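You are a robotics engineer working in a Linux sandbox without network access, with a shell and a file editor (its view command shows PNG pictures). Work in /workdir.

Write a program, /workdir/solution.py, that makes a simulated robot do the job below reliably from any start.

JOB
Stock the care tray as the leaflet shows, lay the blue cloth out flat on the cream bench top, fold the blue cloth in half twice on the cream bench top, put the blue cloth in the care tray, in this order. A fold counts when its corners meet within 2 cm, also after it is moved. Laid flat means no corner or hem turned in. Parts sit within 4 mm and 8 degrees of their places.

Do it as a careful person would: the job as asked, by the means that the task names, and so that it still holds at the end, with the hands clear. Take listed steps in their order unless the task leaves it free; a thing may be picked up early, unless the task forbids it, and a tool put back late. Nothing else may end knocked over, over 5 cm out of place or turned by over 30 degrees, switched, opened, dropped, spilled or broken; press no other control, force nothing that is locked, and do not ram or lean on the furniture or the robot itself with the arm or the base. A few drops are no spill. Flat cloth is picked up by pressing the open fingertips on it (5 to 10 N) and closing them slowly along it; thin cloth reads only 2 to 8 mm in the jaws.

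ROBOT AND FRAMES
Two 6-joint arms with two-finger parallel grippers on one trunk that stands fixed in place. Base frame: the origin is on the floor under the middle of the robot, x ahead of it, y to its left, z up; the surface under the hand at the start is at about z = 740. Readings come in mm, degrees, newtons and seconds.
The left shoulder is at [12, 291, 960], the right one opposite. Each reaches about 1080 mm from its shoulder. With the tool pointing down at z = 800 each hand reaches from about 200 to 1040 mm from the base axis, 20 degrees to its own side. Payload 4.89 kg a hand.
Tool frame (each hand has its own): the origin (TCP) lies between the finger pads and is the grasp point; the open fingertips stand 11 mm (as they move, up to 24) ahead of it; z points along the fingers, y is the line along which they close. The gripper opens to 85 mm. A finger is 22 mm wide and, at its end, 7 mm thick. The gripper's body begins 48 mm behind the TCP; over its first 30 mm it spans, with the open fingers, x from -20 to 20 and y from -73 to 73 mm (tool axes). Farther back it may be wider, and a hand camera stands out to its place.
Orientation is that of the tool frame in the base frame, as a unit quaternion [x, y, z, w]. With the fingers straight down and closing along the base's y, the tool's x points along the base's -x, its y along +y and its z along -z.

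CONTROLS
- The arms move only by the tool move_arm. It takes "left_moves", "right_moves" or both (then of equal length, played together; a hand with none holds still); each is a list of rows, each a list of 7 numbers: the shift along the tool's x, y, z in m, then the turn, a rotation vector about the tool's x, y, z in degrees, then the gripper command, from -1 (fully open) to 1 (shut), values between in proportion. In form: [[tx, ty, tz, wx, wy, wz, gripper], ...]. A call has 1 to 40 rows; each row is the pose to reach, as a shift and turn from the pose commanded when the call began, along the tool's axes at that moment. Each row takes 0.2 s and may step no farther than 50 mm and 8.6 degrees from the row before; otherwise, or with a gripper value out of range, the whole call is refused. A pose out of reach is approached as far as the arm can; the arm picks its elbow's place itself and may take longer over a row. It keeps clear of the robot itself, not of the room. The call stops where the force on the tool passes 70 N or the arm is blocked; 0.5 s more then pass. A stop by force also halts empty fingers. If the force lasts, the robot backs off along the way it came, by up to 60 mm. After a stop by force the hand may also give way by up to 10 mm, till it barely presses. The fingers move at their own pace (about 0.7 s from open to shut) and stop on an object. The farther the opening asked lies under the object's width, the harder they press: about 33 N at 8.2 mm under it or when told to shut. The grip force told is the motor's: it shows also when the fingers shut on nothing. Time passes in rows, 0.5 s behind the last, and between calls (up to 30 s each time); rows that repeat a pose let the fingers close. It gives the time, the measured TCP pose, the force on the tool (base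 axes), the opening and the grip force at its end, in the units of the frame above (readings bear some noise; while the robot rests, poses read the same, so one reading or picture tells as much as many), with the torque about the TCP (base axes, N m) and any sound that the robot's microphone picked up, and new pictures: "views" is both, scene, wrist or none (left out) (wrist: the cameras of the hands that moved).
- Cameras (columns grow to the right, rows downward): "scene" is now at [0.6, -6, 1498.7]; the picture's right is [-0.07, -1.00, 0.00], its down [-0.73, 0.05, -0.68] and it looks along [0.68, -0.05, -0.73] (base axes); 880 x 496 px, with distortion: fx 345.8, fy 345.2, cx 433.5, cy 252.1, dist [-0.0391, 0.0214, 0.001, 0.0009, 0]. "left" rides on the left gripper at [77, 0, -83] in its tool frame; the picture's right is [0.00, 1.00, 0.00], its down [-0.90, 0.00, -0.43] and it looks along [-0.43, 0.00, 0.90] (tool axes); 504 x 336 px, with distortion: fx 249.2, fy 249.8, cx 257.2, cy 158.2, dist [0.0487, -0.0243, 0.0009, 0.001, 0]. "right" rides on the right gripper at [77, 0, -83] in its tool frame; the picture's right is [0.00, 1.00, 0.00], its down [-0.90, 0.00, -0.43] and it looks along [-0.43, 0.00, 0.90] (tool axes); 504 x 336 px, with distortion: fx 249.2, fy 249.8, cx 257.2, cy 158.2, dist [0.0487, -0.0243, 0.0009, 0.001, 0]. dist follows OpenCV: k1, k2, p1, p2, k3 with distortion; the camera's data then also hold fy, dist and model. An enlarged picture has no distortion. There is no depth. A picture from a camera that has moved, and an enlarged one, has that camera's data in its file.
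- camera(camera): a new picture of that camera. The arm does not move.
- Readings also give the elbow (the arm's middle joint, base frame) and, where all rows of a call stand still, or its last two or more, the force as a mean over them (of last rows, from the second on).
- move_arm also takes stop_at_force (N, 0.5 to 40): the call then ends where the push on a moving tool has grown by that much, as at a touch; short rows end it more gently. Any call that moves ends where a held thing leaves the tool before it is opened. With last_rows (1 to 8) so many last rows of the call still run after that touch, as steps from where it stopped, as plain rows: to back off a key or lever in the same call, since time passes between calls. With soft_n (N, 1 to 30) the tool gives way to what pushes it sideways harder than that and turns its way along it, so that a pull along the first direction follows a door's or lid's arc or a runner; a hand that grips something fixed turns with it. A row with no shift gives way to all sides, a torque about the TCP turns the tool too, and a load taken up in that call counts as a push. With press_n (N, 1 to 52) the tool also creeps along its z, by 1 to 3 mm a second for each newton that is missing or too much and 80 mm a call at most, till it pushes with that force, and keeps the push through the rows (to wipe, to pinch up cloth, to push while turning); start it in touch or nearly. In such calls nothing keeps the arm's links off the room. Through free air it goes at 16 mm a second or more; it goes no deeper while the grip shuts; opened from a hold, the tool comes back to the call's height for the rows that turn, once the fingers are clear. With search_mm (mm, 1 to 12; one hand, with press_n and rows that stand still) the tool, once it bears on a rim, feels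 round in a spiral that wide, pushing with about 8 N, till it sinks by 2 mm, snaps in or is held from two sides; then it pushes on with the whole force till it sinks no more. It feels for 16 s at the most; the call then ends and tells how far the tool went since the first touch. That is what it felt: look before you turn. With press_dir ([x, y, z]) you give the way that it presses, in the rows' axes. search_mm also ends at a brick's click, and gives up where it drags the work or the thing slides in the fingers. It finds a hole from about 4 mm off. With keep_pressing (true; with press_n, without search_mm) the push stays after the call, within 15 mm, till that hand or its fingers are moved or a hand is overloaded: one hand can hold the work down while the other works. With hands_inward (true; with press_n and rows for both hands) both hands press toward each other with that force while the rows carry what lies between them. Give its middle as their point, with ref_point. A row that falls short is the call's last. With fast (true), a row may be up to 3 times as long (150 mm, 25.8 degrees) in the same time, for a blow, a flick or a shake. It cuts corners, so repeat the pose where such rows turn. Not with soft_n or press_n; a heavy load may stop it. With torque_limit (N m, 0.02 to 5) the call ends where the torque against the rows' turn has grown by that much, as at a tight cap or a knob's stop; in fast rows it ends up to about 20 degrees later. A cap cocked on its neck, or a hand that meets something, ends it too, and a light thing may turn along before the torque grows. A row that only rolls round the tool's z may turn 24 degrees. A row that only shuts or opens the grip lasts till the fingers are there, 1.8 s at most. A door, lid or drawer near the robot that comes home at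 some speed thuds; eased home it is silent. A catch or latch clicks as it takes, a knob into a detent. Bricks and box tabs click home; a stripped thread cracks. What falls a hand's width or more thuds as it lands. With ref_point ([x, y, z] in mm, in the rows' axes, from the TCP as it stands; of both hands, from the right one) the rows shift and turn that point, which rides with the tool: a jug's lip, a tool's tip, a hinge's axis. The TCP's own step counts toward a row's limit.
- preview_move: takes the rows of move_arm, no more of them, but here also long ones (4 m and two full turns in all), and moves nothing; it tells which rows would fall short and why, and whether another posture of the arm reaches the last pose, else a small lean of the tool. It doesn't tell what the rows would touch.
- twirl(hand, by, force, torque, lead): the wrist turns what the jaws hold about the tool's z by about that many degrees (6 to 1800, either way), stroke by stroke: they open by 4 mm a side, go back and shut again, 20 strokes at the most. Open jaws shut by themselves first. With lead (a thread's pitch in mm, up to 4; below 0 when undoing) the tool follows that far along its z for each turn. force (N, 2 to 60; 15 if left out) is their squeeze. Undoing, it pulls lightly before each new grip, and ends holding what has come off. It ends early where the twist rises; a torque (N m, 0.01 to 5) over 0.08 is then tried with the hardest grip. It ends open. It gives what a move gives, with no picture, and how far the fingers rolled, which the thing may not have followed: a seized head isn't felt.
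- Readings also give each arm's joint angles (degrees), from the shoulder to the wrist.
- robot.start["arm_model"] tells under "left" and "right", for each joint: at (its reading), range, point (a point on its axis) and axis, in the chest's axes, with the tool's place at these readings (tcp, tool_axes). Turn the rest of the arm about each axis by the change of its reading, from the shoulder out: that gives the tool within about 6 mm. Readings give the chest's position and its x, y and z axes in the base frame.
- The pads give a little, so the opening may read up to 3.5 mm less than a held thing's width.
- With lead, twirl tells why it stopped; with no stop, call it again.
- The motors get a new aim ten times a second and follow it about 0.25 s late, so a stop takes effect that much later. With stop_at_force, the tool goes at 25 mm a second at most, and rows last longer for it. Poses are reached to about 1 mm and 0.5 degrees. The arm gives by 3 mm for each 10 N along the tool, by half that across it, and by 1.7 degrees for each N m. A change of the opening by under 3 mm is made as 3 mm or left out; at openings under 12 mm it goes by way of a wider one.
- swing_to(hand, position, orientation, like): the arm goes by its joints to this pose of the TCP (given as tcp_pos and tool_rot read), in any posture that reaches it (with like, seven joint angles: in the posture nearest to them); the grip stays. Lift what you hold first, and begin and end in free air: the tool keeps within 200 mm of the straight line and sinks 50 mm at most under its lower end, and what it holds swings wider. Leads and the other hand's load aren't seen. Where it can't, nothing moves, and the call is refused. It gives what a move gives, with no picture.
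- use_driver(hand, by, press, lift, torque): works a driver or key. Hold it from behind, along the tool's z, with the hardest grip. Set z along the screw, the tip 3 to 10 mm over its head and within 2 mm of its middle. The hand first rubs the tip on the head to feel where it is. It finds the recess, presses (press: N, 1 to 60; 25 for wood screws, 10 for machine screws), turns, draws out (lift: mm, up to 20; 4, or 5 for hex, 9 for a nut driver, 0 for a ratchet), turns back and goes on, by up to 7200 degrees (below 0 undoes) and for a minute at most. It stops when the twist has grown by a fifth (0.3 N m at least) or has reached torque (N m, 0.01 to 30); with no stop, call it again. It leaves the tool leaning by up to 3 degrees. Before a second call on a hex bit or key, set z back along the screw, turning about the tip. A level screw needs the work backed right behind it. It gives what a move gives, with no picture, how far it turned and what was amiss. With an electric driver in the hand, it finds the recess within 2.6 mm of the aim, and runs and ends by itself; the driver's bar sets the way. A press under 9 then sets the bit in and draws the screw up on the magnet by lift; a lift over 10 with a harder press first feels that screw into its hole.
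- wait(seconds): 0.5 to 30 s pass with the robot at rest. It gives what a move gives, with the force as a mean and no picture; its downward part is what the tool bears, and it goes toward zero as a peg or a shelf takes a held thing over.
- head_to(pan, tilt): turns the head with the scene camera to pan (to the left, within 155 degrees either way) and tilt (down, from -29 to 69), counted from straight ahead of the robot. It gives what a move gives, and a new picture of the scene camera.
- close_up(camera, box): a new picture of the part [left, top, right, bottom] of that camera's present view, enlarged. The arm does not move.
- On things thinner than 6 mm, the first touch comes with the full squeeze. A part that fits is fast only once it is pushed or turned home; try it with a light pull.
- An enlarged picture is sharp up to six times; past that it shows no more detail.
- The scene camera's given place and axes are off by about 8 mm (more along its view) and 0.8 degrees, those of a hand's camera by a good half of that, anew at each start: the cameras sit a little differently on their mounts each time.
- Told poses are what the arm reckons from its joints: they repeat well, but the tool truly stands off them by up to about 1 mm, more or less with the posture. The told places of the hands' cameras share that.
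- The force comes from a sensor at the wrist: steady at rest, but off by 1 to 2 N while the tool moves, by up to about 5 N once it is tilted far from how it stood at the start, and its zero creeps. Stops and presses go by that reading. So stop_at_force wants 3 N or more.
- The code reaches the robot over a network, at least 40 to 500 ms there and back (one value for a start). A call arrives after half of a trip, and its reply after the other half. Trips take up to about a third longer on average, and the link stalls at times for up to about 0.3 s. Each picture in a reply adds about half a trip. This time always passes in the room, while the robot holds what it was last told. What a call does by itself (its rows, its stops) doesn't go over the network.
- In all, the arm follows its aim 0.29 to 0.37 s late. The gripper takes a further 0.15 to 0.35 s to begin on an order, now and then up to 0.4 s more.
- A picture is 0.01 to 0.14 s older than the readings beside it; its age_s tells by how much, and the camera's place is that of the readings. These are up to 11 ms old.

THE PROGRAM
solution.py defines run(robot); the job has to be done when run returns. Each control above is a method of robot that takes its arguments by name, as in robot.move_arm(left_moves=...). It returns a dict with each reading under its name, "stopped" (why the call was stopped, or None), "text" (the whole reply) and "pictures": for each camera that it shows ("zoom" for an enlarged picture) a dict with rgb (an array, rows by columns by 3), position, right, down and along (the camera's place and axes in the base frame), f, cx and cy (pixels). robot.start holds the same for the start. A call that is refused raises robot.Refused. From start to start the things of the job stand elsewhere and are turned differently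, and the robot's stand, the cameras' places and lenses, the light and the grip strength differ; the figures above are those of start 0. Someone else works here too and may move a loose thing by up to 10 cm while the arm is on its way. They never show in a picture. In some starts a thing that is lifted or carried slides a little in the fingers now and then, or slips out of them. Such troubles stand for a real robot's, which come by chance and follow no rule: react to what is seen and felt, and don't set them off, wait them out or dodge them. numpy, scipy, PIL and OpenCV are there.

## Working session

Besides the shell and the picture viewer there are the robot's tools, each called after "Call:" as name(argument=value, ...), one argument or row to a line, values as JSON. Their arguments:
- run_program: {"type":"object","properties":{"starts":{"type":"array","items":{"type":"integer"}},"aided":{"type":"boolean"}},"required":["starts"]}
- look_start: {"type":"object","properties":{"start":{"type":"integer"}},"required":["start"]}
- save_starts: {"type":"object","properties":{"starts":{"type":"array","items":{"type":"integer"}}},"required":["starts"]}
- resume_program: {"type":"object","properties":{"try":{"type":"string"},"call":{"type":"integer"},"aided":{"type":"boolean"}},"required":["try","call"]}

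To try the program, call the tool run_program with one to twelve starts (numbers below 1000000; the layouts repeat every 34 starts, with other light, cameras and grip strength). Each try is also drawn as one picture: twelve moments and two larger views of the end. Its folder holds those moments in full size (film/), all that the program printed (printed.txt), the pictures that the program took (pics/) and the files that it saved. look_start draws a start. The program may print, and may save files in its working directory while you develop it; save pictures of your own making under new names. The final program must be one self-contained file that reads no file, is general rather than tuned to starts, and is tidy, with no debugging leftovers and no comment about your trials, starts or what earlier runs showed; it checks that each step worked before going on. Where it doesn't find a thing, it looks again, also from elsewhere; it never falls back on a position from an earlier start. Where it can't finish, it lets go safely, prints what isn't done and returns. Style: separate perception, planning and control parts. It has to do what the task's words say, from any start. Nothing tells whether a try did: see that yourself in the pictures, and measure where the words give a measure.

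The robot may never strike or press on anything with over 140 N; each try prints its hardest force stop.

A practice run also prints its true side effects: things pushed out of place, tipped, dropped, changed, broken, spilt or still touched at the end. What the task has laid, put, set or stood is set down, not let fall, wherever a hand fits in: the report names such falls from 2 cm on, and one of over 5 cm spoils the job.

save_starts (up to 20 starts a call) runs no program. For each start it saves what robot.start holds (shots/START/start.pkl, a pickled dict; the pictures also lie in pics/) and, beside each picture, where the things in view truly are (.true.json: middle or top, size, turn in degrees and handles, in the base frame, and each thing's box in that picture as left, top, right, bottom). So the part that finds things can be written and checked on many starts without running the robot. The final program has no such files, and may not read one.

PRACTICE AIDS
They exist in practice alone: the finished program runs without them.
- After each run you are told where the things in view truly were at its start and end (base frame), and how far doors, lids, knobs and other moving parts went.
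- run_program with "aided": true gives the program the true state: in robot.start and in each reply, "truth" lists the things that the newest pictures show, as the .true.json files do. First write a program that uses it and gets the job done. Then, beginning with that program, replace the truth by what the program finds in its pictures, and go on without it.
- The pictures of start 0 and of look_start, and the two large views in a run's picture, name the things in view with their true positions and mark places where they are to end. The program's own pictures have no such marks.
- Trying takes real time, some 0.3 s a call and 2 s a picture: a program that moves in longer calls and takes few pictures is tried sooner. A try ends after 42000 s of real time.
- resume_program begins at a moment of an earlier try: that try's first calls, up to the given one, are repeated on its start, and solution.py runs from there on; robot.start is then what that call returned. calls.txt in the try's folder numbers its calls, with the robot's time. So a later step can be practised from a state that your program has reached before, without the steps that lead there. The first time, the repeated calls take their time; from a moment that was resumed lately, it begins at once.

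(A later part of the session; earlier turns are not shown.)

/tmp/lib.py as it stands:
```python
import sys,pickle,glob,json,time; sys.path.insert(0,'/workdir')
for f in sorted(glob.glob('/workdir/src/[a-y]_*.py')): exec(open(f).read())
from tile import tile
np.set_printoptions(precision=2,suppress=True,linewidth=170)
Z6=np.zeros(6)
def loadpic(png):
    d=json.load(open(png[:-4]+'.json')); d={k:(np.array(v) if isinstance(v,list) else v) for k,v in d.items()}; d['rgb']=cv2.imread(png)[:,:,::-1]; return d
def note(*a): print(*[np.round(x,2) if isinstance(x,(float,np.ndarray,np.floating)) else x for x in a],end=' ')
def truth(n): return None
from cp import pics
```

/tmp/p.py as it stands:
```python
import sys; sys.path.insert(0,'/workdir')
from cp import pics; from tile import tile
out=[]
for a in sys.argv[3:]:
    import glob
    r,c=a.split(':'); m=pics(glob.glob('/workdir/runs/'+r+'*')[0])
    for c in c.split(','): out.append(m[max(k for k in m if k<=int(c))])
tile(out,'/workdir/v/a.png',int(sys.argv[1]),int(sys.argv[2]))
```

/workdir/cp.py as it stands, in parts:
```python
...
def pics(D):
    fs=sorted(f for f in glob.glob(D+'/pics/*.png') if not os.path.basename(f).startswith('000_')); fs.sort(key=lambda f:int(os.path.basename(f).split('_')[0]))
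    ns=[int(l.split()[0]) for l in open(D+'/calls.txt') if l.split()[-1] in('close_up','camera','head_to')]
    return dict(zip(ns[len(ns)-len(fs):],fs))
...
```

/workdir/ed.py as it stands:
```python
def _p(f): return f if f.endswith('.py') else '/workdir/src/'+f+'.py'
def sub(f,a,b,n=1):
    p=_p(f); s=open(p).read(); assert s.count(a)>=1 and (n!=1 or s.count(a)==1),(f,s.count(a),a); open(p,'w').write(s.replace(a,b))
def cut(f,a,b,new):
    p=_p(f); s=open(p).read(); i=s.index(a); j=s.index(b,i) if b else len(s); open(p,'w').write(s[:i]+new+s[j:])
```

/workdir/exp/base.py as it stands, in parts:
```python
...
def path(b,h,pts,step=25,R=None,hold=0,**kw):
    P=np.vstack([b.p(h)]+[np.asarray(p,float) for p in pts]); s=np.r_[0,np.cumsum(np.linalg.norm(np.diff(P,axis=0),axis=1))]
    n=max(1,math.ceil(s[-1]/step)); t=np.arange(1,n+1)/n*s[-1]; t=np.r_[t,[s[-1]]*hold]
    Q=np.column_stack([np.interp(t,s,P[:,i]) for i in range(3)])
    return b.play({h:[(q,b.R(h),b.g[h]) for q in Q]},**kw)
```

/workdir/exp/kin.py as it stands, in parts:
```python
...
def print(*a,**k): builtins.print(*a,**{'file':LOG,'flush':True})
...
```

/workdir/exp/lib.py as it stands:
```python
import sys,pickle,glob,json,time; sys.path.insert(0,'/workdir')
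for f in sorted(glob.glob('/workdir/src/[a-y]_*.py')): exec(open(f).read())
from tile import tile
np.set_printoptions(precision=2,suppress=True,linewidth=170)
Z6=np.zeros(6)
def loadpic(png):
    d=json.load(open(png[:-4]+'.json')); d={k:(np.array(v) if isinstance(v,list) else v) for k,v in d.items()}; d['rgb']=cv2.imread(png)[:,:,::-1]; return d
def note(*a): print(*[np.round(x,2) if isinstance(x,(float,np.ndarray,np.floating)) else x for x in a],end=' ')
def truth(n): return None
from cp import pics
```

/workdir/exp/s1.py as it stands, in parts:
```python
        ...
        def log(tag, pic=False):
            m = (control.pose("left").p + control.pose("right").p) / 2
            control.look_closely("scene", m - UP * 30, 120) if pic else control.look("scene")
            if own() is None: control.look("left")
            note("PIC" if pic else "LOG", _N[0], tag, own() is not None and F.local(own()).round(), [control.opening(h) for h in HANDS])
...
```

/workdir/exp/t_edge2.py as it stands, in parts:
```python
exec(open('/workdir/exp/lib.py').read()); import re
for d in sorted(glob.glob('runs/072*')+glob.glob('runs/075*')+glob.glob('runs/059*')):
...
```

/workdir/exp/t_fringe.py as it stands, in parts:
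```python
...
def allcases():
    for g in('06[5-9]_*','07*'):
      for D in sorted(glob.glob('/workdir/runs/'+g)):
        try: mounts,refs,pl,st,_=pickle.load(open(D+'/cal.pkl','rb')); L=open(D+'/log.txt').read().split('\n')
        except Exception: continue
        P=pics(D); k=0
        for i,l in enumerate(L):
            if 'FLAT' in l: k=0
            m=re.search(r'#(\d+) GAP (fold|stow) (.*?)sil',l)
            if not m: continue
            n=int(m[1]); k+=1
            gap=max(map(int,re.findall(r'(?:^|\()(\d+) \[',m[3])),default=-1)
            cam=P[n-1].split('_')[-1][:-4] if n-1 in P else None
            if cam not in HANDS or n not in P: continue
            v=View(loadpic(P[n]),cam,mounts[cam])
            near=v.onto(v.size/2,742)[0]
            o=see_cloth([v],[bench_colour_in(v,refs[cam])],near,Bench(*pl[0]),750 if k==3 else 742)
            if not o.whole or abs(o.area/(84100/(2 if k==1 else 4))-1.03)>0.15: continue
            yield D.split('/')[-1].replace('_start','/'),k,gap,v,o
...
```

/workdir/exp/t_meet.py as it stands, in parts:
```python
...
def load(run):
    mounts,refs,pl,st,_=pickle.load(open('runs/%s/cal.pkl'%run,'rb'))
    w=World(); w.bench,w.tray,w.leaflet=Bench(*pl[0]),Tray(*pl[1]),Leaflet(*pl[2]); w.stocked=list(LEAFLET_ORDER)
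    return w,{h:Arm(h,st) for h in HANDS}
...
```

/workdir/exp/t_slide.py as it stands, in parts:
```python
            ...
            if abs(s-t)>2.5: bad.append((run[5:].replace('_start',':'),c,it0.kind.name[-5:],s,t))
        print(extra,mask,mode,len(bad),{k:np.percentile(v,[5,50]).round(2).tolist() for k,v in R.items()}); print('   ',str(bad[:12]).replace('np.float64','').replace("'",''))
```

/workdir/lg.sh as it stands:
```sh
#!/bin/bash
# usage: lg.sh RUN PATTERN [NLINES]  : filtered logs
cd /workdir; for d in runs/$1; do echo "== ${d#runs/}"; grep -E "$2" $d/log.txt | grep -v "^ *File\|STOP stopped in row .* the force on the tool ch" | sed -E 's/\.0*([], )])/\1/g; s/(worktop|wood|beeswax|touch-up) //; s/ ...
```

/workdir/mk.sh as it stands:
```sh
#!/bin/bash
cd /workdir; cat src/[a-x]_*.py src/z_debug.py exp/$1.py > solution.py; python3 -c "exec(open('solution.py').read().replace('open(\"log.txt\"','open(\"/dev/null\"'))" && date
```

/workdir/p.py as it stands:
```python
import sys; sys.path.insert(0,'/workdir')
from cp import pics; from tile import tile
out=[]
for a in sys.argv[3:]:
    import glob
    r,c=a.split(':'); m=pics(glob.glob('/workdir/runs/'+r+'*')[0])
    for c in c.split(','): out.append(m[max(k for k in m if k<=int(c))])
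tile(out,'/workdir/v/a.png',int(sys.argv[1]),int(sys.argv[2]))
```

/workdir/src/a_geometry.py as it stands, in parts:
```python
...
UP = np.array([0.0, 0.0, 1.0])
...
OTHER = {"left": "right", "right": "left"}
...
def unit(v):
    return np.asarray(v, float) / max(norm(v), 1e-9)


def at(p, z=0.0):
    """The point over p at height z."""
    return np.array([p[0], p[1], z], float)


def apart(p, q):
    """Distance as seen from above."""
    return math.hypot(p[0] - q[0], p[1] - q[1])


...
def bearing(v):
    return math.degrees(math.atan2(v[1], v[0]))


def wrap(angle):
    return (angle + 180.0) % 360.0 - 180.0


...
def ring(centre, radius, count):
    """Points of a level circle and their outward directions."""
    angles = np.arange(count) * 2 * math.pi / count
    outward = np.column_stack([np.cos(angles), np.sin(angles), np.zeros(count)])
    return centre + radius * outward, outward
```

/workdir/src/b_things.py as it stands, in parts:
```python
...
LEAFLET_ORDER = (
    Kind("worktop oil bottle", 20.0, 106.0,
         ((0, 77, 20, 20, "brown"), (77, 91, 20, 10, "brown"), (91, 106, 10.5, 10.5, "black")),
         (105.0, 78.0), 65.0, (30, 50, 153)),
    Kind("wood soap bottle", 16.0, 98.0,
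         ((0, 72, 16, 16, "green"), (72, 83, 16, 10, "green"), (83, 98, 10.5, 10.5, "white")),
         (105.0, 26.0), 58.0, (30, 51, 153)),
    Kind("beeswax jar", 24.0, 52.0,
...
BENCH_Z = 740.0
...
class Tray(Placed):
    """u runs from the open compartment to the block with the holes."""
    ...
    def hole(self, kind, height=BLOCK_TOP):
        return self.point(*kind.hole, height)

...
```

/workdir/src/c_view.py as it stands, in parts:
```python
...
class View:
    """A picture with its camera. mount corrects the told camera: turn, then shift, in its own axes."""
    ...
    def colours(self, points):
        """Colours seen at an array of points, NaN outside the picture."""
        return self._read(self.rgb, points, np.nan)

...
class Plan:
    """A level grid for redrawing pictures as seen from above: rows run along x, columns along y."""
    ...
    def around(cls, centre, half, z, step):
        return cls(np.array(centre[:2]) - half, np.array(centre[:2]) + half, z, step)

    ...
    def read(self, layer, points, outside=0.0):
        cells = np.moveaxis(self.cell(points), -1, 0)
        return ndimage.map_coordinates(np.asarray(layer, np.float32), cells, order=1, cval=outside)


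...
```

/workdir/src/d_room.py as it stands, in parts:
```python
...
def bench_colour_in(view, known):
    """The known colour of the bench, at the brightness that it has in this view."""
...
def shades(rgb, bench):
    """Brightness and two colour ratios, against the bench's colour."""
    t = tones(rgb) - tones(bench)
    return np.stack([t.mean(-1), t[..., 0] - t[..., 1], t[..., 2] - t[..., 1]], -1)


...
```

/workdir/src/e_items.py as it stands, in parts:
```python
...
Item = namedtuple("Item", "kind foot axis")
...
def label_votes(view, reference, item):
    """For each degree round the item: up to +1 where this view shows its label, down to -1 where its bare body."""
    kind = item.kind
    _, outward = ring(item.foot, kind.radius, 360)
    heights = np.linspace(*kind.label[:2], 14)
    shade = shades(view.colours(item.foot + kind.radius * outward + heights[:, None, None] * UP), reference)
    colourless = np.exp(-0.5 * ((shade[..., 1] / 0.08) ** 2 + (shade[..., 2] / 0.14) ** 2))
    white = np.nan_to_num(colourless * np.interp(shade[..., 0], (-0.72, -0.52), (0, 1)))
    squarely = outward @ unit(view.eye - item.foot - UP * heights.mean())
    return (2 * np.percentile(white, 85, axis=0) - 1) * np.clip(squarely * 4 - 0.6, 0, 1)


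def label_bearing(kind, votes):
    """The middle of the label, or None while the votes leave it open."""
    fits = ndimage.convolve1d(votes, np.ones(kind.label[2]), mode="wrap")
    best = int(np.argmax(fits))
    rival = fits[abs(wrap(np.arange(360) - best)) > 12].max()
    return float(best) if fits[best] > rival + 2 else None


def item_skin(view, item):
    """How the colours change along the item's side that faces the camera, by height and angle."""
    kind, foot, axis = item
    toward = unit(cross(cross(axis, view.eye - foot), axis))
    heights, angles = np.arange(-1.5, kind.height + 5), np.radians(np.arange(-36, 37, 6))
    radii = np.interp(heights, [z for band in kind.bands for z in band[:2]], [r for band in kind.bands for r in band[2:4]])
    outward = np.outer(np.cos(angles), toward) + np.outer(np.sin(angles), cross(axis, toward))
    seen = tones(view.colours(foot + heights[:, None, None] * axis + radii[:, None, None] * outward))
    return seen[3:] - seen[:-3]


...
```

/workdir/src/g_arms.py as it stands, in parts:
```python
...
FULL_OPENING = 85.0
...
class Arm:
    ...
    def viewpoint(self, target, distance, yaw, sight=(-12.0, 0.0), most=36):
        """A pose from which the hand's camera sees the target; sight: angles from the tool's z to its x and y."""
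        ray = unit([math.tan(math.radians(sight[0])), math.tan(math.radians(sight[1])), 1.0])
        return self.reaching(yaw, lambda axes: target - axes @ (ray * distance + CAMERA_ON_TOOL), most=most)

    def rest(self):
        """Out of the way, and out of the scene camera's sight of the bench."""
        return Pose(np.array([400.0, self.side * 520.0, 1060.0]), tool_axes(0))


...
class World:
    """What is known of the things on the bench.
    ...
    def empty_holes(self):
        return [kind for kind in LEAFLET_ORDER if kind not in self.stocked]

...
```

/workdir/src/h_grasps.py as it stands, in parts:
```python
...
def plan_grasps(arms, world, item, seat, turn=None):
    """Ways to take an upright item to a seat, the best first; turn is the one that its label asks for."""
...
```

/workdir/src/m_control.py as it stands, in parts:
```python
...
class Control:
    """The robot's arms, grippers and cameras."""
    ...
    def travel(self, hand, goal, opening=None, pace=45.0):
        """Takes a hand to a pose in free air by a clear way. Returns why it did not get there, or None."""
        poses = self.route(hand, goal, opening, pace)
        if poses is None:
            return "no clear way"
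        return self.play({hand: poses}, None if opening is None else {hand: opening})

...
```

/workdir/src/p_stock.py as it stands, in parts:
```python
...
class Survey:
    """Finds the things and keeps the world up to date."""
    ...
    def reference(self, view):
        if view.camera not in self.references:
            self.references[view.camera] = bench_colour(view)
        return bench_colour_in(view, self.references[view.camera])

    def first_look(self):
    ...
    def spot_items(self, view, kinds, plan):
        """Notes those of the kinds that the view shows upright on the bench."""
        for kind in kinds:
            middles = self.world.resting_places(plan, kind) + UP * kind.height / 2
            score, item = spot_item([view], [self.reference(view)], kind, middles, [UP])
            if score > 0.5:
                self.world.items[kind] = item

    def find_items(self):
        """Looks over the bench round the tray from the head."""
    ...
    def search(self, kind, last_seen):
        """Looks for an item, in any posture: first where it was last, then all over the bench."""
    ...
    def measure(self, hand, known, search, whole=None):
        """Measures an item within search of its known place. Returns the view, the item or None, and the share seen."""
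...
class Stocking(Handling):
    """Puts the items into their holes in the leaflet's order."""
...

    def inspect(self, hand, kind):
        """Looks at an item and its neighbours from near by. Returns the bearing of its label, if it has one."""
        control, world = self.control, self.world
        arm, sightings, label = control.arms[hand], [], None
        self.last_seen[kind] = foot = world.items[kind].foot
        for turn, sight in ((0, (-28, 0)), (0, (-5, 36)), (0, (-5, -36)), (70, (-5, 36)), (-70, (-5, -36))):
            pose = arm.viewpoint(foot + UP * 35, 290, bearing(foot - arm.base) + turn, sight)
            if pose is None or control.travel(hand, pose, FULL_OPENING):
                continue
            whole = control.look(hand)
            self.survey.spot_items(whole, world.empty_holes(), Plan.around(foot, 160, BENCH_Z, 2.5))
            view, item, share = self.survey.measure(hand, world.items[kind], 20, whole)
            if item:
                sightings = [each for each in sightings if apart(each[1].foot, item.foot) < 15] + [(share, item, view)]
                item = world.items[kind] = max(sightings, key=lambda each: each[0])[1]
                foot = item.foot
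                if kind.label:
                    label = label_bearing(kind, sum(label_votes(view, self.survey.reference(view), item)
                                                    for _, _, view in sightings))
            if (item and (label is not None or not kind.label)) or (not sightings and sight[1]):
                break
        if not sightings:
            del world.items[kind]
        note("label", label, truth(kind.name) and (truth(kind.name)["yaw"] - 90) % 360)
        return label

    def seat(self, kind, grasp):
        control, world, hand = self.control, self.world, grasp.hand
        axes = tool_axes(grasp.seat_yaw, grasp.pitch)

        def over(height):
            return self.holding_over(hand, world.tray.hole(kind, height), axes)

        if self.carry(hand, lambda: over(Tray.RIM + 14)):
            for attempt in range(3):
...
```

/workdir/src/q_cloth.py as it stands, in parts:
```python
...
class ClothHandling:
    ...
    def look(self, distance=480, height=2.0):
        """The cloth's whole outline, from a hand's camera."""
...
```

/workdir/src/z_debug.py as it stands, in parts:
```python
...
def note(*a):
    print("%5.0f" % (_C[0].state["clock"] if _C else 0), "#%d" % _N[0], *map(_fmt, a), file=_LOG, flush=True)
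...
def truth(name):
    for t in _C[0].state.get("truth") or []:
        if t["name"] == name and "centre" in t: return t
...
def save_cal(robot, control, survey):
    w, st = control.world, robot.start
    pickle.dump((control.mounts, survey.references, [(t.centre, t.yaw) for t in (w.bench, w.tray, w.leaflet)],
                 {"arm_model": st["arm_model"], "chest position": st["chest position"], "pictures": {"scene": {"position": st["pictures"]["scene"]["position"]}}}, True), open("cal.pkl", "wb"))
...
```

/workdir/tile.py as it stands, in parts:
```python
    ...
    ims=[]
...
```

```bash
cd /workdir && python3 p.py 4 330 077_start69:52,54,55,58,60,61,63,64; cat exp/t_label3.py; cat cp.py; grep -n -B3 -E "label (53|29|222) " runs/077_start{95,68,74}/log.txt | cut -c1-170
```

```text
exec(open('exp/t_label2.py').read().split("st={}")[0])
V=[]
for run,kind,views,refs,got,true in C:
    if abs(wrap(got-true))>100: continue
    V.append((kind,true,[sum(votes2(v,bench_colour_in(v,refs[v.camera]),max(views[:n],key=lambda v:v[1])[2])[0] for v,s,it in views[:n]) for n in range(1,len(views)+1)]))
for LABEL_SPAN in (145,147,149,151,153,155,157,159,161):
    E={}
    for kind,true,tots in V:
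        l=next((x for x in map(label_bearing,tots) if x is not None),None)
        if l is not None: E.setdefault(kind.name,[]).append(wrap(l-true))
    print(LABEL_SPAN,[(k[-7:],len(e),round(np.mean(e),1),round(np.std(e),1),max(map(abs,e))) for k,e in E.items()])
#!/usr/bin/env python3
# usage: cp.py RUNDIR COLS WIDTH call call ...  -> v/a.png with the pictures of these calls
import sys,glob,os
sys.path.insert(0,'/workdir'); from tile import tile
def pics(D):
    fs=sorted(f for f in glob.glob(D+'/pics/*.png') if not os.path.basename(f).startswith('000_')); fs.sort(key=lambda f:int(os.path.basename(f).split('_')[0]))
    ns=[int(l.split()[0]) for l in open(D+'/calls.txt') if l.split()[-1] in('close_up','camera','head_to')]
    return dict(zip(ns[len(ns)-len(fs):],fs))
if __name__=='__main__':
    out=[]
    for a in sys.argv[4:]:
        D='/workdir/runs/'+sys.argv[1]
        if ':' in a: s,a=a.split(':'); D=D.split('_start')[0]+'_start'+s
        m=pics(D); out.append(m[max(k for k in m if k<=int(a))])
    tile(out,'/workdir/v/a.png',int(sys.argv[2]),int(sys.argv[3]))
```

View /workdir/v/a.png

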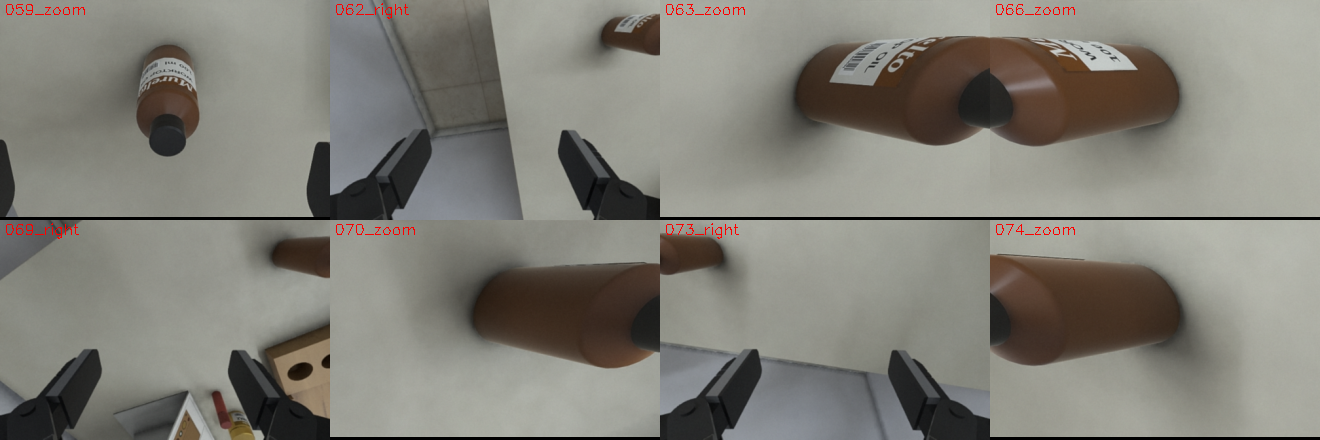

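```bash
cd /workdir && cat > exp/t_label4.py <<'E'
exec(open('/workdir/exp/lib.py').read())
import re
def cases(globs):
  for g in globs:
    for D in sorted(glob.glob('/workdir/runs/'+g)):
        try: mounts,refs,pl,st,_=pickle.load(open(D+'/cal.pkl','rb')); L=open(D+'/log.txt').read().split('\n')
        except Exception: continue
        P=pics(D); V=[]
        for l in L:
            m=re.search(r'#(\d+) measure (.*?) ([\d.]+) \(\[(.*?)\] \[.*?\]\) \[(.*?)\]',l)
            if m:
                n=int(m[1]); kind=[k for k in LEAFLET_ORDER if k.name==m[2]][0]
                cam=P[n-1].split('_')[-1][:-4]
                V.append((kind,P[n],cam,float(m[3]),np.array(eval(m[4]),float),np.array(eval(m[5]),float)))
            elif 'measure' in l: pass
            else:
                m=re.search(r'label (\S+) ([\d.]+)',l)
                if m and V and V[-1][0].label:
                    kind=V[-1][0]; out=[]
                    for k,p,cam,share,foot,err in V:
                        if k is kind and share>0.52:
                            v=View(loadpic(p),cam,mounts[cam]); out.append((v,bench_colour_in(v,refs[cam]),share,Item(kind,at(foot,740),UP),err))
                    if out: yield D.split('/')[-1].replace('_start','/'),kind,out,float(m[2])
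                if 'STOP' not in l: V=[]
if __name__=='__main__':
    E={}
    for name,kind,V,true in cases(['06[5-9]_*','07*']):
        best=max(V,key=lambda v:v[2])[3]
        a=label_bearing(kind,sum(label_votes(v,r,best) for v,r,s,it,e in V))
        b=label_bearing(kind,sum(label_votes(v,r,it) for v,r,s,it,e in V))
        rel=round(wrap(true-bearing(V[0][0].eye-best.foot)))
        E.setdefault(kind.name,[]).append((rel,len(V),None if a is None else round(wrap(a-true)),None if b is None else round(wrap(b-true))))
    for k,e in E.items(): print(k,' '.join('%d/%d:%s,%s'%x for x in sorted(e,key=lambda x:x[0])))
E
python3 exp/t_label4.py
```

```text
worktop oil bottle -175/2:2,2 -173/2:1,2 -162/2:1,3 -158/2:2,22 -157/2:3,-3 -155/2:3,12 -155/2:1,6 -154/2:2,10 -149/2:2,-1 -146/3:1,0 -144/2:-7,-10 -102/1:-2,-2 -96/1:-1,-1 -94/1:-1,-1 -83/1:0,0 -81/1:-2,-2 -80/1:-2,-2 -77/1:-1,-1 -75/1:-1,-1 -55/1:1,1 -41/1:0,0 -31/1:4,4 -28/1:None,None -27/1:2,2 -17/2:2,7 10/1:None,None 19/2:-3,-5 20/2:-3,-7 22/2:4,4 23/2:-4,None 25/2:-4,1 31/1:-5,-5 43/1:-1,-1 47/1:-3,-3 64/1:0,0 98/1:0,0 114/1:1,1 117/1:1,1 125/1:1,1 127/1:1,1 130/1:2,2 131/1:1,1 144/2:0,1 148/2:0,1 148/2:1,1 155/2:1,61 155/2:-1,19 155/2:-1,59 155/2:1,53 156/2:-1,40 156/2:0,53 156/2:0,1 158/2:-1,-1 159/2:-1,55 160/2:-1,46 161/2:1,49 165/3:0,64 180/2:2,-3
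wood soap bottle -168/2:2,2 -166/2:0,3 -164/2:-1,2 -158/2:2,0 -157/2:-1,3 -150/2:2,3 -136/2:-4,-2 -136/2:1,-66 -129/1:-4,-4 -121/1:-3,-3 -117/1:-2,-2 -114/1:-3,-3 -110/1:-4,-4 -108/1:-3,-3 -86/1:0,0 -78/1:-2,-2 -78/1:-1,-1 -66/1:-1,-1 -55/1:0,0 -54/1:0,0 -53/1:1,1 -37/1:1,1 -33/1:0,0 -29/1:4,4 -19/2:-5,-1 -10/2:-6,-25 -2/2:-2,-1 8/2:-3,-1 15/2:-4,0 26/1:-2,-2 27/1:-4,-4 29/1:-2,-2 30/1:-3,-3 41/1:-1,-1 41/1:-1,-1 44/1:-1,-1 51/1:0,0 53/1:0,0 59/1:0,0 76/1:1,1 78/1:2,2 81/1:1,1 82/1:2,2 90/1:1,1 98/1:2,2 99/1:1,1 117/1:2,2 140/2:-2,0 154/2:1,1 173/2:1,33
beeswax jar -145/2:5,1 -143/3:0,0 -125/1:-4,-4 -125/1:-2,-2 -125/1:-4,-4 -123/1:-3,-3 -105/1:-1,-1 -105/1:-136,-136 -98/1:-1,-1 -98/1:-1,-1 -93/1:-1,-1 -90/1:-1,-1 -90/1:0,0 -89/1:-1,-1 -86/1:0,0 -81/1:-1,-1 -79/1:-1,-1 -76/1:0,0 -74/1:0,0 -73/1:0,0 -73/1:0,0 -72/1:-1,-1 -70/1:0,0 -35/1:2,2 -32/1:2,2 -18/2:-1,-1 -4/2:-3,-1 5/2:-2,0 8/2:0,1 8/2:-2,1 11/2:-2,0 12/2:-2,0 20/2:-1,0 21/2:-1,0 31/1:-3,-3 39/1:-2,-2 50/1:-1,-1 64/1:0,0 92/1:1,1 94/1:1,1 99/1:1,1 99/1:1,1 102/1:1,1 108/1:1,1 110/1:1,1 111/1:1,1 112/1:1,1 128/1:3,3 146/2:0,-1 161/2:1,1 162/2:0,0 164/2:-1,0 177/2:0,0
```

```bash
cd /workdir && cat > exp/t_label5.py <<'E'
import sys; sys.path.insert(0,'/workdir/exp')
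from t_label4 import *
C=list(cases(['06[5-9]_*','07*']))
def votes(view, reference, item, off):
    kind = item.kind
    _, outward = ring(item.foot, kind.radius, 360)
    heights = np.linspace(*kind.label[:2], 14)
    shade = shades(view.colours(item.foot + (kind.radius+off) * outward + heights[:, None, None] * UP), reference)
    colourless = np.exp(-0.5 * ((shade[..., 1] / 0.08) ** 2 + (shade[..., 2] / 0.14) ** 2))
    white = np.nan_to_num(colourless * np.interp(shade[..., 0], (-0.72, -0.52), (0, 1)))
    squarely = outward @ unit(view.eye - item.foot - UP * heights.mean())
    return (2 * np.percentile(white, 85, axis=0) - 1) * np.clip(squarely * 4 - 0.6, 0, 1)
for off in (0,0.4,0.7,1.0,1.3):
    T=[(kind,sum(votes(v,r,max(V,key=lambda v:v[2])[3],off) for v,r,s,it,e in V),true,name) for name,kind,V,true in C]
    for span in (147,149,151,153):
        E={}
        for kind,t,true,name in T:
            l=label_bearing(kind._replace(label=(0,0,span)),t)
            if l is not None and abs(wrap(l-true))>60:
                if off==0 and span==149: print('outlier',name,kind.name)
                continue
            E.setdefault(kind.name,[]).append(np.nan if l is None else wrap(l-true))
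        print(off,span,[(k[-7:],int(np.isnan(e).sum()),round(np.nanmean(e),1),round(np.nanstd(e),1),np.nanmax(np.abs(e))) for k,e in E.items()])
E
python3 exp/t_label5.py | sed 's/np.float64//g'
```

```text
0 147 [(' bottle', 3, (-0.7), (2.8), (8.0)), (' bottle', 0, (-1.0), (3.1), (7.0)), ('wax jar', 0, (-0.2), (1.5), (4.0))]
outlier 068/11 beeswax jar
0 149 [(' bottle', 2, (-0.6), (2.4), (9.0)), (' bottle', 0, (-0.9), (2.4), (6.0)), ('wax jar', 0, (-0.4), (1.6), (5.0))]
0 151 [(' bottle', 2, (-0.3), (2.0), (8.0)), (' bottle', 0, (-0.8), (2.1), (5.0)), ('wax jar', 0, (-0.7), (2.2), (5.0))]
0 153 [(' bottle', 2, (-0.0), (2.1), (7.0)), (' bottle', 0, (-0.8), (2.2), (6.0)), ('wax jar', 0, (-0.9), (3.0), (6.0))]
0.4 147 [(' bottle', 2, (-1.4), (3.1), (13.0)), (' bottle', 0, (-1.0), (3.0), (9.0)), ('wax jar', 0, (-0.2), (1.1), (2.0))]
0.4 149 [(' bottle', 2, (-1.1), (2.4), (12.0)), (' bottle', 0, (-0.9), (2.2), (8.0)), ('wax jar', 0, (-0.4), (1.1), (3.0))]
0.4 151 [(' bottle', 2, (-0.8), (2.0), (11.0)), (' bottle', 0, (-0.8), (1.8), (7.0)), ('wax jar', 0, (-0.6), (1.7), (4.0))]
0.4 153 [(' bottle', 2, (-0.6), (2.0), (10.0)), (' bottle', 0, (-0.8), (1.8), (6.0)), ('wax jar', 0, (-0.9), (2.5), (4.0))]
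0.7 147 [(' bottle', 2, (-1.7), (3.4), (15.0)), (' bottle', 0, (-0.9), (3.1), (11.0)), ('wax jar', 0, (-0.2), (1.1), (2.0))]
0.7 149 [(' bottle', 2, (-1.4), (2.7), (14.0)), (' bottle', 0, (-0.9), (2.4), (10.0)), ('wax jar', 0, (-0.4), (0.8), (3.0))]
0.7 151 [(' bottle', 2, (-1.1), (2.3), (13.0)), (' bottle', 0, (-0.8), (1.9), (9.0)), ('wax jar', 0, (-0.6), (1.4), (4.0))]
0.7 153 [(' bottle', 2, (-0.9), (2.1), (12.0)), (' bottle', 0, (-0.7), (1.9), (8.0)), ('wax jar', 0, (-0.8), (2.3), (5.0))]
1.0 147 [(' bottle', 3, (-2.1), (3.7), (16.0)), (' bottle', 0, (-0.9), (3.5), (13.0)), ('wax jar', 0, (-0.2), (1.3), (3.0))]
1.0 149 [(' bottle', 3, (-1.8), (3.0), (15.0)), (' bottle', 0, (-0.8), (2.8), (12.0)), ('wax jar', 0, (-0.4), (0.9), (3.0))]
1.0 151 [(' bottle', 3, (-1.5), (2.6), (14.0)), (' bottle', 0, (-0.7), (2.5), (11.0)), ('wax jar', 0, (-0.6), (1.4), (4.0))]
1.0 153 [(' bottle', 3, (-1.2), (2.4), (13.0)), (' bottle', 0, (-0.7), (2.5), (10.0)), ('wax jar', 0, (-0.8), (2.2), (5.0))]
1.3 147 [(' bottle', 3, (-2.3), (4.1), (18.0)), (' bottle', 0, (-0.8), (3.9), (15.0)), ('wax jar', 0, (-0.2), (1.7), (4.0))]
1.3 149 [(' bottle', 3, (-2.0), (3.5), (17.0)), (' bottle', 0, (-0.8), (3.4), (14.0)), ('wax jar', 0, (-0.4), (1.3), (3.0))]
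1.3 151 [(' bottle', 3, (-1.7), (3.0), (16.0)), (' bottle', 0, (-0.7), (3.1), (13.0)), ('wax jar', 0, (-0.6), (1.5), (4.0))]
1.3 153 [(' bottle', 3, (-1.4), (2.9), (15.0)), (' bottle', 0, (-0.6), (3.1), (12.0)), ('wax jar', 0, (-0.8), (2.1), (5.0))]
```

```bash
cd /workdir && cat > /tmp/e.py <<'E'
import sys; sys.path.insert(0,'/workdir')
from ed import *
sub('e_items','item.foot + kind.radius * outward + heights[:, None, None] * UP), reference)','item.foot + (kind.radius + 0.7) * outward + heights[:, None, None] * UP), reference)')
cut('e_items','def label_bearing','def item_skin','''def label_bearing(kind, votes):
    """The middle of the label, and by how many votes it leads over other bearings."""
    fits = ndimage.convolve1d(votes, np.ones(kind.label[2]), mode="wrap")
    best = int(np.argmax(fits))
    return float(best), fits[best] - fits[abs(wrap(np.arange(360) - best)) > 12].max()


''')
sub('b_things','(30, 50, 153)','(30, 50, 151)'); sub('b_things','(30, 51, 153)','(30, 51, 151)')
cut('p_stock','    def inspect(','    def seat(','''    def inspect(self, hand, kind):
        """Looks at an item and its neighbours from near by. Returns the bearing of its label, if it has one."""
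        control, world = self.control, self.world
        arm, sightings, label, lead = control.arms[hand], [], None, 0.0
        self.last_seen[kind] = foot = world.items[kind].foot
        for turn, sight in ((0, (-28, 0)), (-15, (-12, 33)), (15, (-12, -33)), (-70, (-12, 33)), (70, (-12, -33))):
            pose = arm.viewpoint(foot + UP * 0.6 * kind.height, 280, bearing(foot - arm.base) + turn, sight)
            if pose is None or control.travel(hand, pose, FULL_OPENING):
                continue
            whole = control.look(hand)
            self.survey.spot_items(whole, world.empty_holes(), Plan.around(foot, 160, BENCH_Z, 2.5))
            view, item, share = self.survey.measure(hand, world.items[kind], 20, whole)
            if item:
                sightings = [each for each in sightings if apart(each[1].foot, item.foot) < 15] + [(share, item, view)]
                world.items[kind] = max(sightings, key=lambda each: each[0])[1]
                foot = world.items[kind].foot
                if kind.label:
                    label, lead = label_bearing(kind, sum(label_votes(view, self.survey.reference(view), seen)
                                                          for _, seen, view in sightings))
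                    note("  from", bearing(view.eye - foot) % 360, label, lead)
            if (item and (lead > 7 or not kind.label)) or (not sightings and sight[1]):
                break
        if not sightings:
            del world.items[kind]
        note("label", label, truth(kind.name) and (truth(kind.name)["yaw"] - 90) % 360)
        return label

''')
E
python3 /tmp/e.py; sed -n 1,94p src/g_arms.py | grep -n "def \|CAMERA" ; grep -n -A8 "def tool_axes" src/a_geometry.py; cat exp/w1.py exp/i1.py
```

```text
7:CAMERA_ON_TOOL = np.array([77.0, 0.0, -83.0])
11:def fingertip_lead(opening):
16:def hand_spheres(opening):
33:    def __init__(self, hand, start):
37:    def facing(self, pose):
42:    def _wrist(self, pose):
50:    def _bend(self, out, up):
56:    def slack(self, pose):
66:    def spheres(self, pose, opening):
81:    def own_gap(self, pose):
87:    def _lean_and_yaw(self, pose):
93:    def steps_between(self, first, last, pace):
85:def tool_axes(yaw, pitch=0.0):
86-    """Fingers down, the hand facing yaw with its camera behind; pitch swings the fingers toward yaw."""
87-    face, c, s = heading(yaw), math.cos(math.radians(pitch)), math.sin(math.radians(pitch))
88-    return np.column_stack([-c * face - s * UP, heading(yaw + 90), s * face - c * UP])
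89-
90-
91-def leaned(R, toward, angle):
92-    """R with the fingers swung by angle toward a bearing."""
93-    return rotation(heading(toward - 90) * angle) @ R

def run(robot):
    try:
        control, survey = resumed(robot); f = Folding(control, survey); w = f.world
        o = f.look(); C = own(); k = int(np.argmax(C[:, 2])); out = bearing(C[k] - C.mean(0))
        def press(inside, force, rows):
            c = own()[k]; pt = at(c, BENCH_Z) - heading(out) * inside
            ways = [(strain(f.arms[h], p), h, p) for h in HANDS for t in (0, 180) for p in [pinch_pose(f.arms[h], w, pt, out + t, 0.0)] if p]
            _, h, p = min(ways, key=lambda x: x[0]); f.hover({h: p}, 0.0)
            control.move({h: [Pose(p.p + UP * 3, p.R)]}, 18)
            control.play({h: [control.pose(h)] * rows}, press_n=force); control.look(h); a = own()[k]
            control.lift([h], 50, 25); control.look_closely(h, c, 50); note("PIC", _N[0], "press", inside, force, rows, h, lean_of(p), c, a, own()[k])
            return h, p
        h, p = press(9, 10, 4); press(9, 35, 30)
        # crease a corner on purpose: table pinch, hold, release
        k = (k + 2) % 4 if min(apart(C[(k + 2) % 4], a.base) for a in f.arms.values()) < 800 else (k + 1) % 4
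        out = bearing(C[k] - C.mean(0)); c = own()[k]; pt = at(c, BENCH_Z) - heading(out) * 17
        ways = [(strain(f.arms[h], p), h, p) for h in HANDS for t in (0, 180) for p in [pinch_pose(f.arms[h], w, pt, out + t)] if p]
        _, h, p = min(ways, key=lambda x: x[0]); f.hover({h: p}, 44.0); f.pinch({h: p}, 44.0); control.lift([h], 30); control.call("wait", seconds=8)
        control.look_closely(h, control.pose(h).p, 50); note("PIC", _N[0], "held", c, own()[k])
        control.move({h: [Pose(p.p + UP * 6, p.R)]}, 18); f.release([h], 48.0); control.look_closely(h, c, 50); note("PIC", _N[0], "released", own()[k])
        press(9, 10, 4); press(9, 35, 30); press(25, 35, 10)
    except Exception:
        note(traceback.format_exc())
```

```bash
cd /workdir && cat > /tmp/e.py <<'E'
import sys; sys.path.insert(0,'/workdir')
from ed import *
sub('p_stock','(-15, (-12, 33)), (15, (-12, -33)), (-70, (-12, 33)), (70, (-12, -33))','(5, (-12, 33)), (-5, (-12, -33)), (55, (-12, 33)), (-55, (-12, -33))')
E
python3 /tmp/e.py; cat > exp/l1.py <<'E'
def run(robot):
  try:
    world = World(); control = Control(robot, world); survey = Survey(control); s = Stocking(control, survey)
    survey.first_look(); survey.find_items(); save_cal(robot, control, survey)
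    for kind in LEAFLET_ORDER[:3]:
        if kind not in world.items: print("missing"); continue
        plans = plan_grasps(control.arms, world, world.items[kind], world.tray.hole(kind, Tray.FLOOR))
        hand = plans[0].hand; control.rest([OTHER[hand]]); s.inspect(hand, kind)
  except Exception: print(traceback.format_exc())
E
./mk.sh l1
```

```text
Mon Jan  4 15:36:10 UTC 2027
```

Call:
run_program(
  starts=[69,95,74,68,71,76],
  aided=true,
)

```text
start 69: the program ran to its end; ended at 73 s after 64 calls; force stops 0; side effects: none; picture: runs/085_start69/film.png
truly, at the start (base frame, mm): care tray middle [660.0, -220.0, 760.0], turned -90.0 degrees; worktop oil bottle middle [702.0, -525.0, 793.0], turned -90.0 degrees; wood soap bottle middle [539.0, -427.0, 789.0], turned -2.0 degrees; beeswax jar middle [885.0, -216.0, 766.0], turned -69.0 degrees; touch-up stick middle [895.0, -307.0, 775.0], turned -139.0 degrees; touch-up pen middle [897.0, -132.0, 776.0], turned -73.0 degrees; blue cloth middle [661.0, 143.0, 757.0], its own corners [[657.0, 269.0, 741.0], [666.0, 164.0, 740.0], [752.0, 32.0, 741.0], [601.0, 159.0, 741.0]], 26% lying open; cream bench top top [880.0, -50.0, 740.0], turned -90.0 degrees; care tray top [660.0, -174.0, 746.0], turned -90.0 degrees
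truly, at the end (base frame, mm): care tray middle [660.0, -220.0, 760.0], turned -90.0 degrees; worktop oil bottle middle [702.0, -525.0, 793.0], turned -90.0 degrees; wood soap bottle middle [539.0, -427.0, 789.0], turned -2.0 degrees; beeswax jar middle [885.0, -216.0, 766.0], turned -69.0 degrees; touch-up stick middle [895.0, -307.0, 775.0], turned -139.0 degrees; touch-up pen middle [897.0, -132.0, 776.0], turned -73.0 degrees; blue cloth middle [661.0, 143.0, 757.0], its own corners [[657.0, 269.0, 741.0], [666.0, 164.0, 740.0], [752.0, 32.0, 741.0], [601.0, 159.0, 741.0]], 26% lying open; cream bench top top [880.0, -50.0, 740.0], turned -90.0 degrees; care tray top [660.0, -174.0, 746.0], turned -90.0 degrees; care kit leaflet middle [1058.0, -145.0, 873.0], turned -95.0 degrees

start 95: the program ran to its end; ended at 75 s after 64 calls; force stops 0; side effects: none; picture: runs/085_start95/film.png
truly, at the start (base frame, mm): care tray middle [670.0, -28.0, 760.0], turned 94.0 degrees; worktop oil bottle middle [865.0, -66.0, 793.0], turned 150.0 degrees; wood soap bottle middle [703.0, -324.0, 789.0], turned -4.0 degrees; beeswax jar middle [881.0, -274.0, 766.0], turned -159.0 degrees; touch-up stick middle [840.0, -147.0, 775.0], turned 13.0 degrees; touch-up pen middle [826.0, 17.0, 776.0], turned -126.0 degrees; blue cloth middle [782.0, 367.0, 759.0], its own corners [[778.0, 469.0, 741.0], [751.0, 388.0, 741.0], [838.0, 284.0, 745.0], [754.0, 409.0, 750.0]], 17% lying open; cream bench top top [930.0, 150.0, 740.0], turned -90.0 degrees; care tray top [674.0, -74.0, 746.0], turned 94.0 degrees
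truly, at the end (base frame, mm): care tray middle [670.0, -28.0, 760.0], turned 94.0 degrees; worktop oil bottle middle [865.0, -66.0, 793.0], turned 150.0 degrees; wood soap bottle middle [703.0, -324.0, 789.0], turned -4.0 degrees; beeswax jar middle [881.0, -274.0, 766.0], turned -159.0 degrees; touch-up stick middle [840.0, -147.0, 775.0], turned 13.0 degrees; touch-up pen middle [826.0, 17.0, 776.0], turned -126.0 degrees; blue cloth middle [782.0, 367.0, 759.0], its own corners [[778.0, 469.0, 741.0], [751.0, 388.0, 741.0], [838.0, 284.0, 745.0], [754.0, 409.0, 750.0]], 17% lying open; cream bench top top [930.0, 150.0, 740.0], turned -90.0 degrees; care tray top [674.0, -74.0, 746.0], turned 94.0 degrees; care kit leaflet middle [1083.0, 47.0, 873.0], turned -88.0 degrees

start 74: the program ran to its end; ended at 78 s after 61 calls; force stops 0; side effects: none; picture: runs/085_start74/film.png
truly, at the start (base frame, mm): care tray middle [684.0, -160.0, 760.0], turned -91.0 degrees; worktop oil bottle middle [868.0, -189.0, 793.0], turned -43.0 degrees; wood soap bottle middle [795.0, -368.0, 789.0], turned -171.0 degrees; beeswax jar middle [632.0, -370.0, 766.0], turned -156.0 degrees; touch-up stick middle [781.0, -466.0, 775.0], turned -48.0 degrees; touch-up pen middle [936.0, -128.0, 776.0], turned -121.0 degrees; blue cloth middle [698.0, 180.0, 756.0], its own corners [[686.0, 300.0, 743.0], [708.0, 211.0, 741.0], [780.0, 75.0, 741.0], [709.0, 238.0, 779.0]], 24% lying open; cream bench top top [930.0, 0.0, 740.0], turned -90.0 degrees; care tray top [684.0, -114.0, 746.0], turned -91.0 degrees
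truly, at the end (base frame, mm): care tray middle [684.0, -160.0, 760.0], turned -91.0 degrees; worktop oil bottle middle [868.0, -189.0, 793.0], turned -43.0 degrees; wood soap bottle middle [795.0, -368.0, 789.0], turned -171.0 degrees; beeswax jar middle [632.0, -370.0, 766.0], turned -156.0 degrees; touch-up stick middle [781.0, -466.0, 775.0], turned -48.0 degrees; touch-up pen middle [936.0, -128.0, 776.0], turned -121.0 degrees; blue cloth middle [698.0, 180.0, 756.0], its own corners [[686.0, 300.0, 743.0], [708.0, 211.0, 741.0], [780.0, 75.0, 741.0], [709.0, 238.0, 779.0]], 24% lying open; cream bench top top [930.0, 0.0, 740.0], turned -90.0 degrees; care tray top [684.0, -114.0, 746.0], turned -91.0 degrees

start 68: the program ran to its end; ended at 75 s after 64 calls; force stops 0; side effects: none; picture: runs/085_start68/film.png
truly, at the start (base frame, mm): care tray middle [657.0, -250.0, 760.0], turned -94.0 degrees; worktop oil bottle middle [721.0, -503.0, 793.0], turned 64.0 degrees; wood soap bottle middle [525.0, -538.0, 789.0], turned -122.0 degrees; beeswax jar middle [616.0, -499.0, 766.0], turned 174.0 degrees; touch-up stick middle [866.0, -277.0, 775.0], turned 145.0 degrees; touch-up pen middle [886.0, -156.0, 776.0], turned -83.0 degrees; blue cloth middle [673.0, 76.0, 758.0], its own corners [[610.0, 171.0, 741.0], [649.0, 75.0, 741.0], [789.0, 17.0, 741.0], [631.0, 72.0, 782.0]], 20% lying open; cream bench top top [880.0, -100.0, 740.0], turned -90.0 degrees; care tray top [661.0, -204.0, 746.0], turned -94.0 degrees
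truly, at the end (base frame, mm): care tray middle [657.0, -250.0, 760.0], turned -94.0 degrees; worktop oil bottle middle [721.0, -503.0, 793.0], turned 64.0 degrees; wood soap bottle middle [525.0, -538.0, 789.0], turned -122.0 degrees; beeswax jar middle [616.0, -499.0, 766.0], turned 174.0 degrees; touch-up stick middle [866.0, -277.0, 775.0], turned 145.0 degrees; touch-up pen middle [886.0, -156.0, 776.0], turned -83.0 degrees; blue cloth middle [673.0, 76.0, 758.0], its own corners [[610.0, 171.0, 741.0], [649.0, 75.0, 741.0], [789.0, 17.0, 741.0], [631.0, 72.0, 782.0]], 20% lying open; cream bench top top [880.0, -100.0, 740.0], turned -90.0 degrees; care tray top [661.0, -204.0, 746.0], turned -94.0 degrees

start 71: the program ran to its end; ended at 79 s after 64 calls; force stops 0; side effects: none; picture: runs/085_start71/film.png
truly, at the start (base frame, mm): care tray middle [660.0, 20.0, 760.0], turned -84.0 degrees; worktop oil bottle middle [848.0, -160.0, 793.0], turned 93.0 degrees; wood soap bottle middle [830.0, -77.0, 789.0], turned -95.0 degrees; beeswax jar middle [670.0, -195.0, 766.0], turned 24.0 degrees; touch-up stick middle [783.0, -199.0, 775.0], turned -11.0 degrees; touch-up pen middle [814.0, 35.0, 776.0], turned -77.0 degrees; blue cloth middle [683.0, 417.0, 759.0], its own corners [[677.0, 545.0, 744.0], [655.0, 428.0, 741.0], [767.0, 329.0, 741.0], [648.0, 416.0, 785.0]], 19% lying open; cream bench top top [880.0, 200.0, 740.0], turned -90.0 degrees; care tray top [655.0, 66.0, 746.0], turned -84.0 degrees
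truly, at the end (base frame, mm): care tray middle [660.0, 20.0, 760.0], turned -84.0 degrees; worktop oil bottle middle [848.0, -160.0, 793.0], turned 93.0 degrees; wood soap bottle middle [830.0, -77.0, 789.0], turned -95.0 degrees; beeswax jar middle [670.0, -195.0, 766.0], turned 24.0 degrees; touch-up stick middle [783.0, -199.0, 775.0], turned -11.0 degrees; touch-up pen middle [814.0, 35.0, 776.0], turned -77.0 degrees; blue cloth middle [683.0, 417.0, 759.0], its own corners [[677.0, 545.0, 744.0], [655.0, 428.0, 741.0], [767.0, 329.0, 741.0], [648.0, 416.0, 785.0]], 19% lying open; cream bench top top [880.0, 200.0, 740.0], turned -90.0 degrees; care tray top [655.0, 66.0, 746.0], turned -84.0 degrees; care kit leaflet middle [1001.0, -25.0, 873.0], turned -87.0 degrees

start 76: the program ran to its end; ended at 79 s after 73 calls; force stops 0; side effects: none; picture: runs/085_start76/film.png
truly, at the start (base frame, mm): care tray middle [705.0, -209.0, 760.0], turned -91.0 degrees; worktop oil bottle middle [980.0, -276.0, 793.0], turned 104.0 degrees; wood soap bottle middle [703.0, -453.0, 789.0], turned 131.0 degrees; beeswax jar middle [976.0, -390.0, 766.0], turned 145.0 degrees; touch-up stick middle [781.0, -522.0, 775.0], turned 49.0 degrees; touch-up pen middle [955.0, -92.0, 776.0], turned -64.0 degrees; blue cloth middle [778.0, 158.0, 757.0], its own corners [[722.0, 262.0, 741.0], [740.0, 161.0, 744.0], [865.0, 63.0, 741.0], [850.0, 199.0, 741.0]], 26% lying open; cream bench top top [930.0, -50.0, 740.0], turned -90.0 degrees; care tray top [705.0, -163.0, 746.0], turned -91.0 degrees
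truly, at the end (base frame, mm): care tray middle [705.0, -209.0, 760.0], turned -91.0 degrees; worktop oil bottle middle [980.0, -276.0, 793.0], turned 104.0 degrees; wood soap bottle middle [703.0, -453.0, 789.0], turned 131.0 degrees; beeswax jar middle [976.0, -390.0, 766.0], turned 145.0 degrees; touch-up stick middle [781.0, -522.0, 775.0], turned 49.0 degrees; touch-up pen middle [955.0, -92.0, 776.0], turned -64.0 degrees; blue cloth middle [778.0, 158.0, 757.0], its own corners [[722.0, 262.0, 741.0], [740.0, 161.0, 744.0], [865.0, 63.0, 741.0], [850.0, 199.0, 741.0]], 26% lying open; cream bench top top [930.0, -50.0, 740.0], turned -90.0 degrees; care tray top [705.0, -163.0, 746.0], turned -91.0 degrees; care kit leaflet middle [1151.0, -72.0, 873.0], turned -87.0 degrees
```

```bash
cd /workdir && W=150 ./lg.sh '085_*' 'label|from|measure|NOWAY|BUMP' | sed -E 's/[0-9]+ #[0-9]+ +//g; s/measure [a-z ]*//; s/\(\[.*\]\) //' | paste -sd' ' | sed 's/== /\n/g; s/\(label [^ ]* [^ ]*\)/\1\n   /g'; cat runs/085*/printed.txt
```

```text
085_start68 0.95 [0.3,0.2,-0] from 174.4 308 0.65 0.91 [0.3,1.3,0] from 248.1 334 12.7 label 334 334.0
    0.88 [-0.4,0,0] from 167.6 170 0.21 0.86 [-0.8,1.2,0] from 240.9 149 12.8 label 149 148.0
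    0.85 [-0.6,-0,0.1] from 172.8 84 11.4 label 84 84.0
    
085_start69 0.86 [0.6,-0.3,0] from 170.6 166 0.05 0.88 [0.4,0.5,-0] from 249.9 181 11.5 label 181 180.0
    0.90 [0.4,-0.6,0] from 179.1 268 11.4 label 268 268.0
    0.85 [0.8,0.5,-0] from 192 187 0.12 0.77 [0.4,0.9,0] from 268.5 201 12.3 label 201 201.0
    
085_start71 0.93 [-0.7,0.6,-0] from 199.4 332 0.47 0.91 [-0.8,1.2,0] from 274.6 2 12.5 label 2 3.00
    0.91 [-1.1,0.7,0.1] from 205.1 177 2.04 0.84 [-1.4,1.4,-0] from 279.9 176 15.2 label 176 175.0
    0.90 [-1.2,0.8,0.1] from 202.7 295 12.1 label 295 294.0
    
085_start74 0.95 [1.7,-0.3,-0] from 194.4 224 4.28 0.87 [0.8,0.8,-0.1] from 268.2 227 15.0 label 227 227.0
    0.89 [1.3,0.4,0] from 184.3 99 11.3 label 99 99.0
    0.89 [1.5,0.4,0] from 187.9 114 11.9 label 114 114.0
    
085_start76 0.90 [1.4,0.4,0] from 188.9 47 0.11 0.97 [0.9,1.3,-0] from 242.7 12 7.41 label 12 14.0
    0.87 [0.6,-0.4,0.1] from 177.6 43 1.00 0.95 [0.6,-0.2,0.1] from 253.6 28 1.29 0.93 [0.4,-0.5,-0] from 100.7 41 9.64 label 41 41.0
    0.82 [0.4,0,0.1] from 180.7 54 3.80 0.94 [0.8,0.5,0.1] from 241.9 54 3.80 0.82 [0.4,0.1,0] from 121.5 55 15.2 label 55 55.0
    
085_start95 0.90 [-0,0.3,0] from 202.7 337 0.07 0.92 [-0.5,1.1,-0] from 269.8 47 1.28 0.92 [-0,0.3,-0] from 136.8 61 9.62 label 61 60.0
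    0.89 [-0.2,-0.4,0.1] from 187.8 266 10.8 label 266 266.0
    0.90 [-0.3,-0.6,0.1] from 189.1 110 12.1 label 110 111.0
   
```

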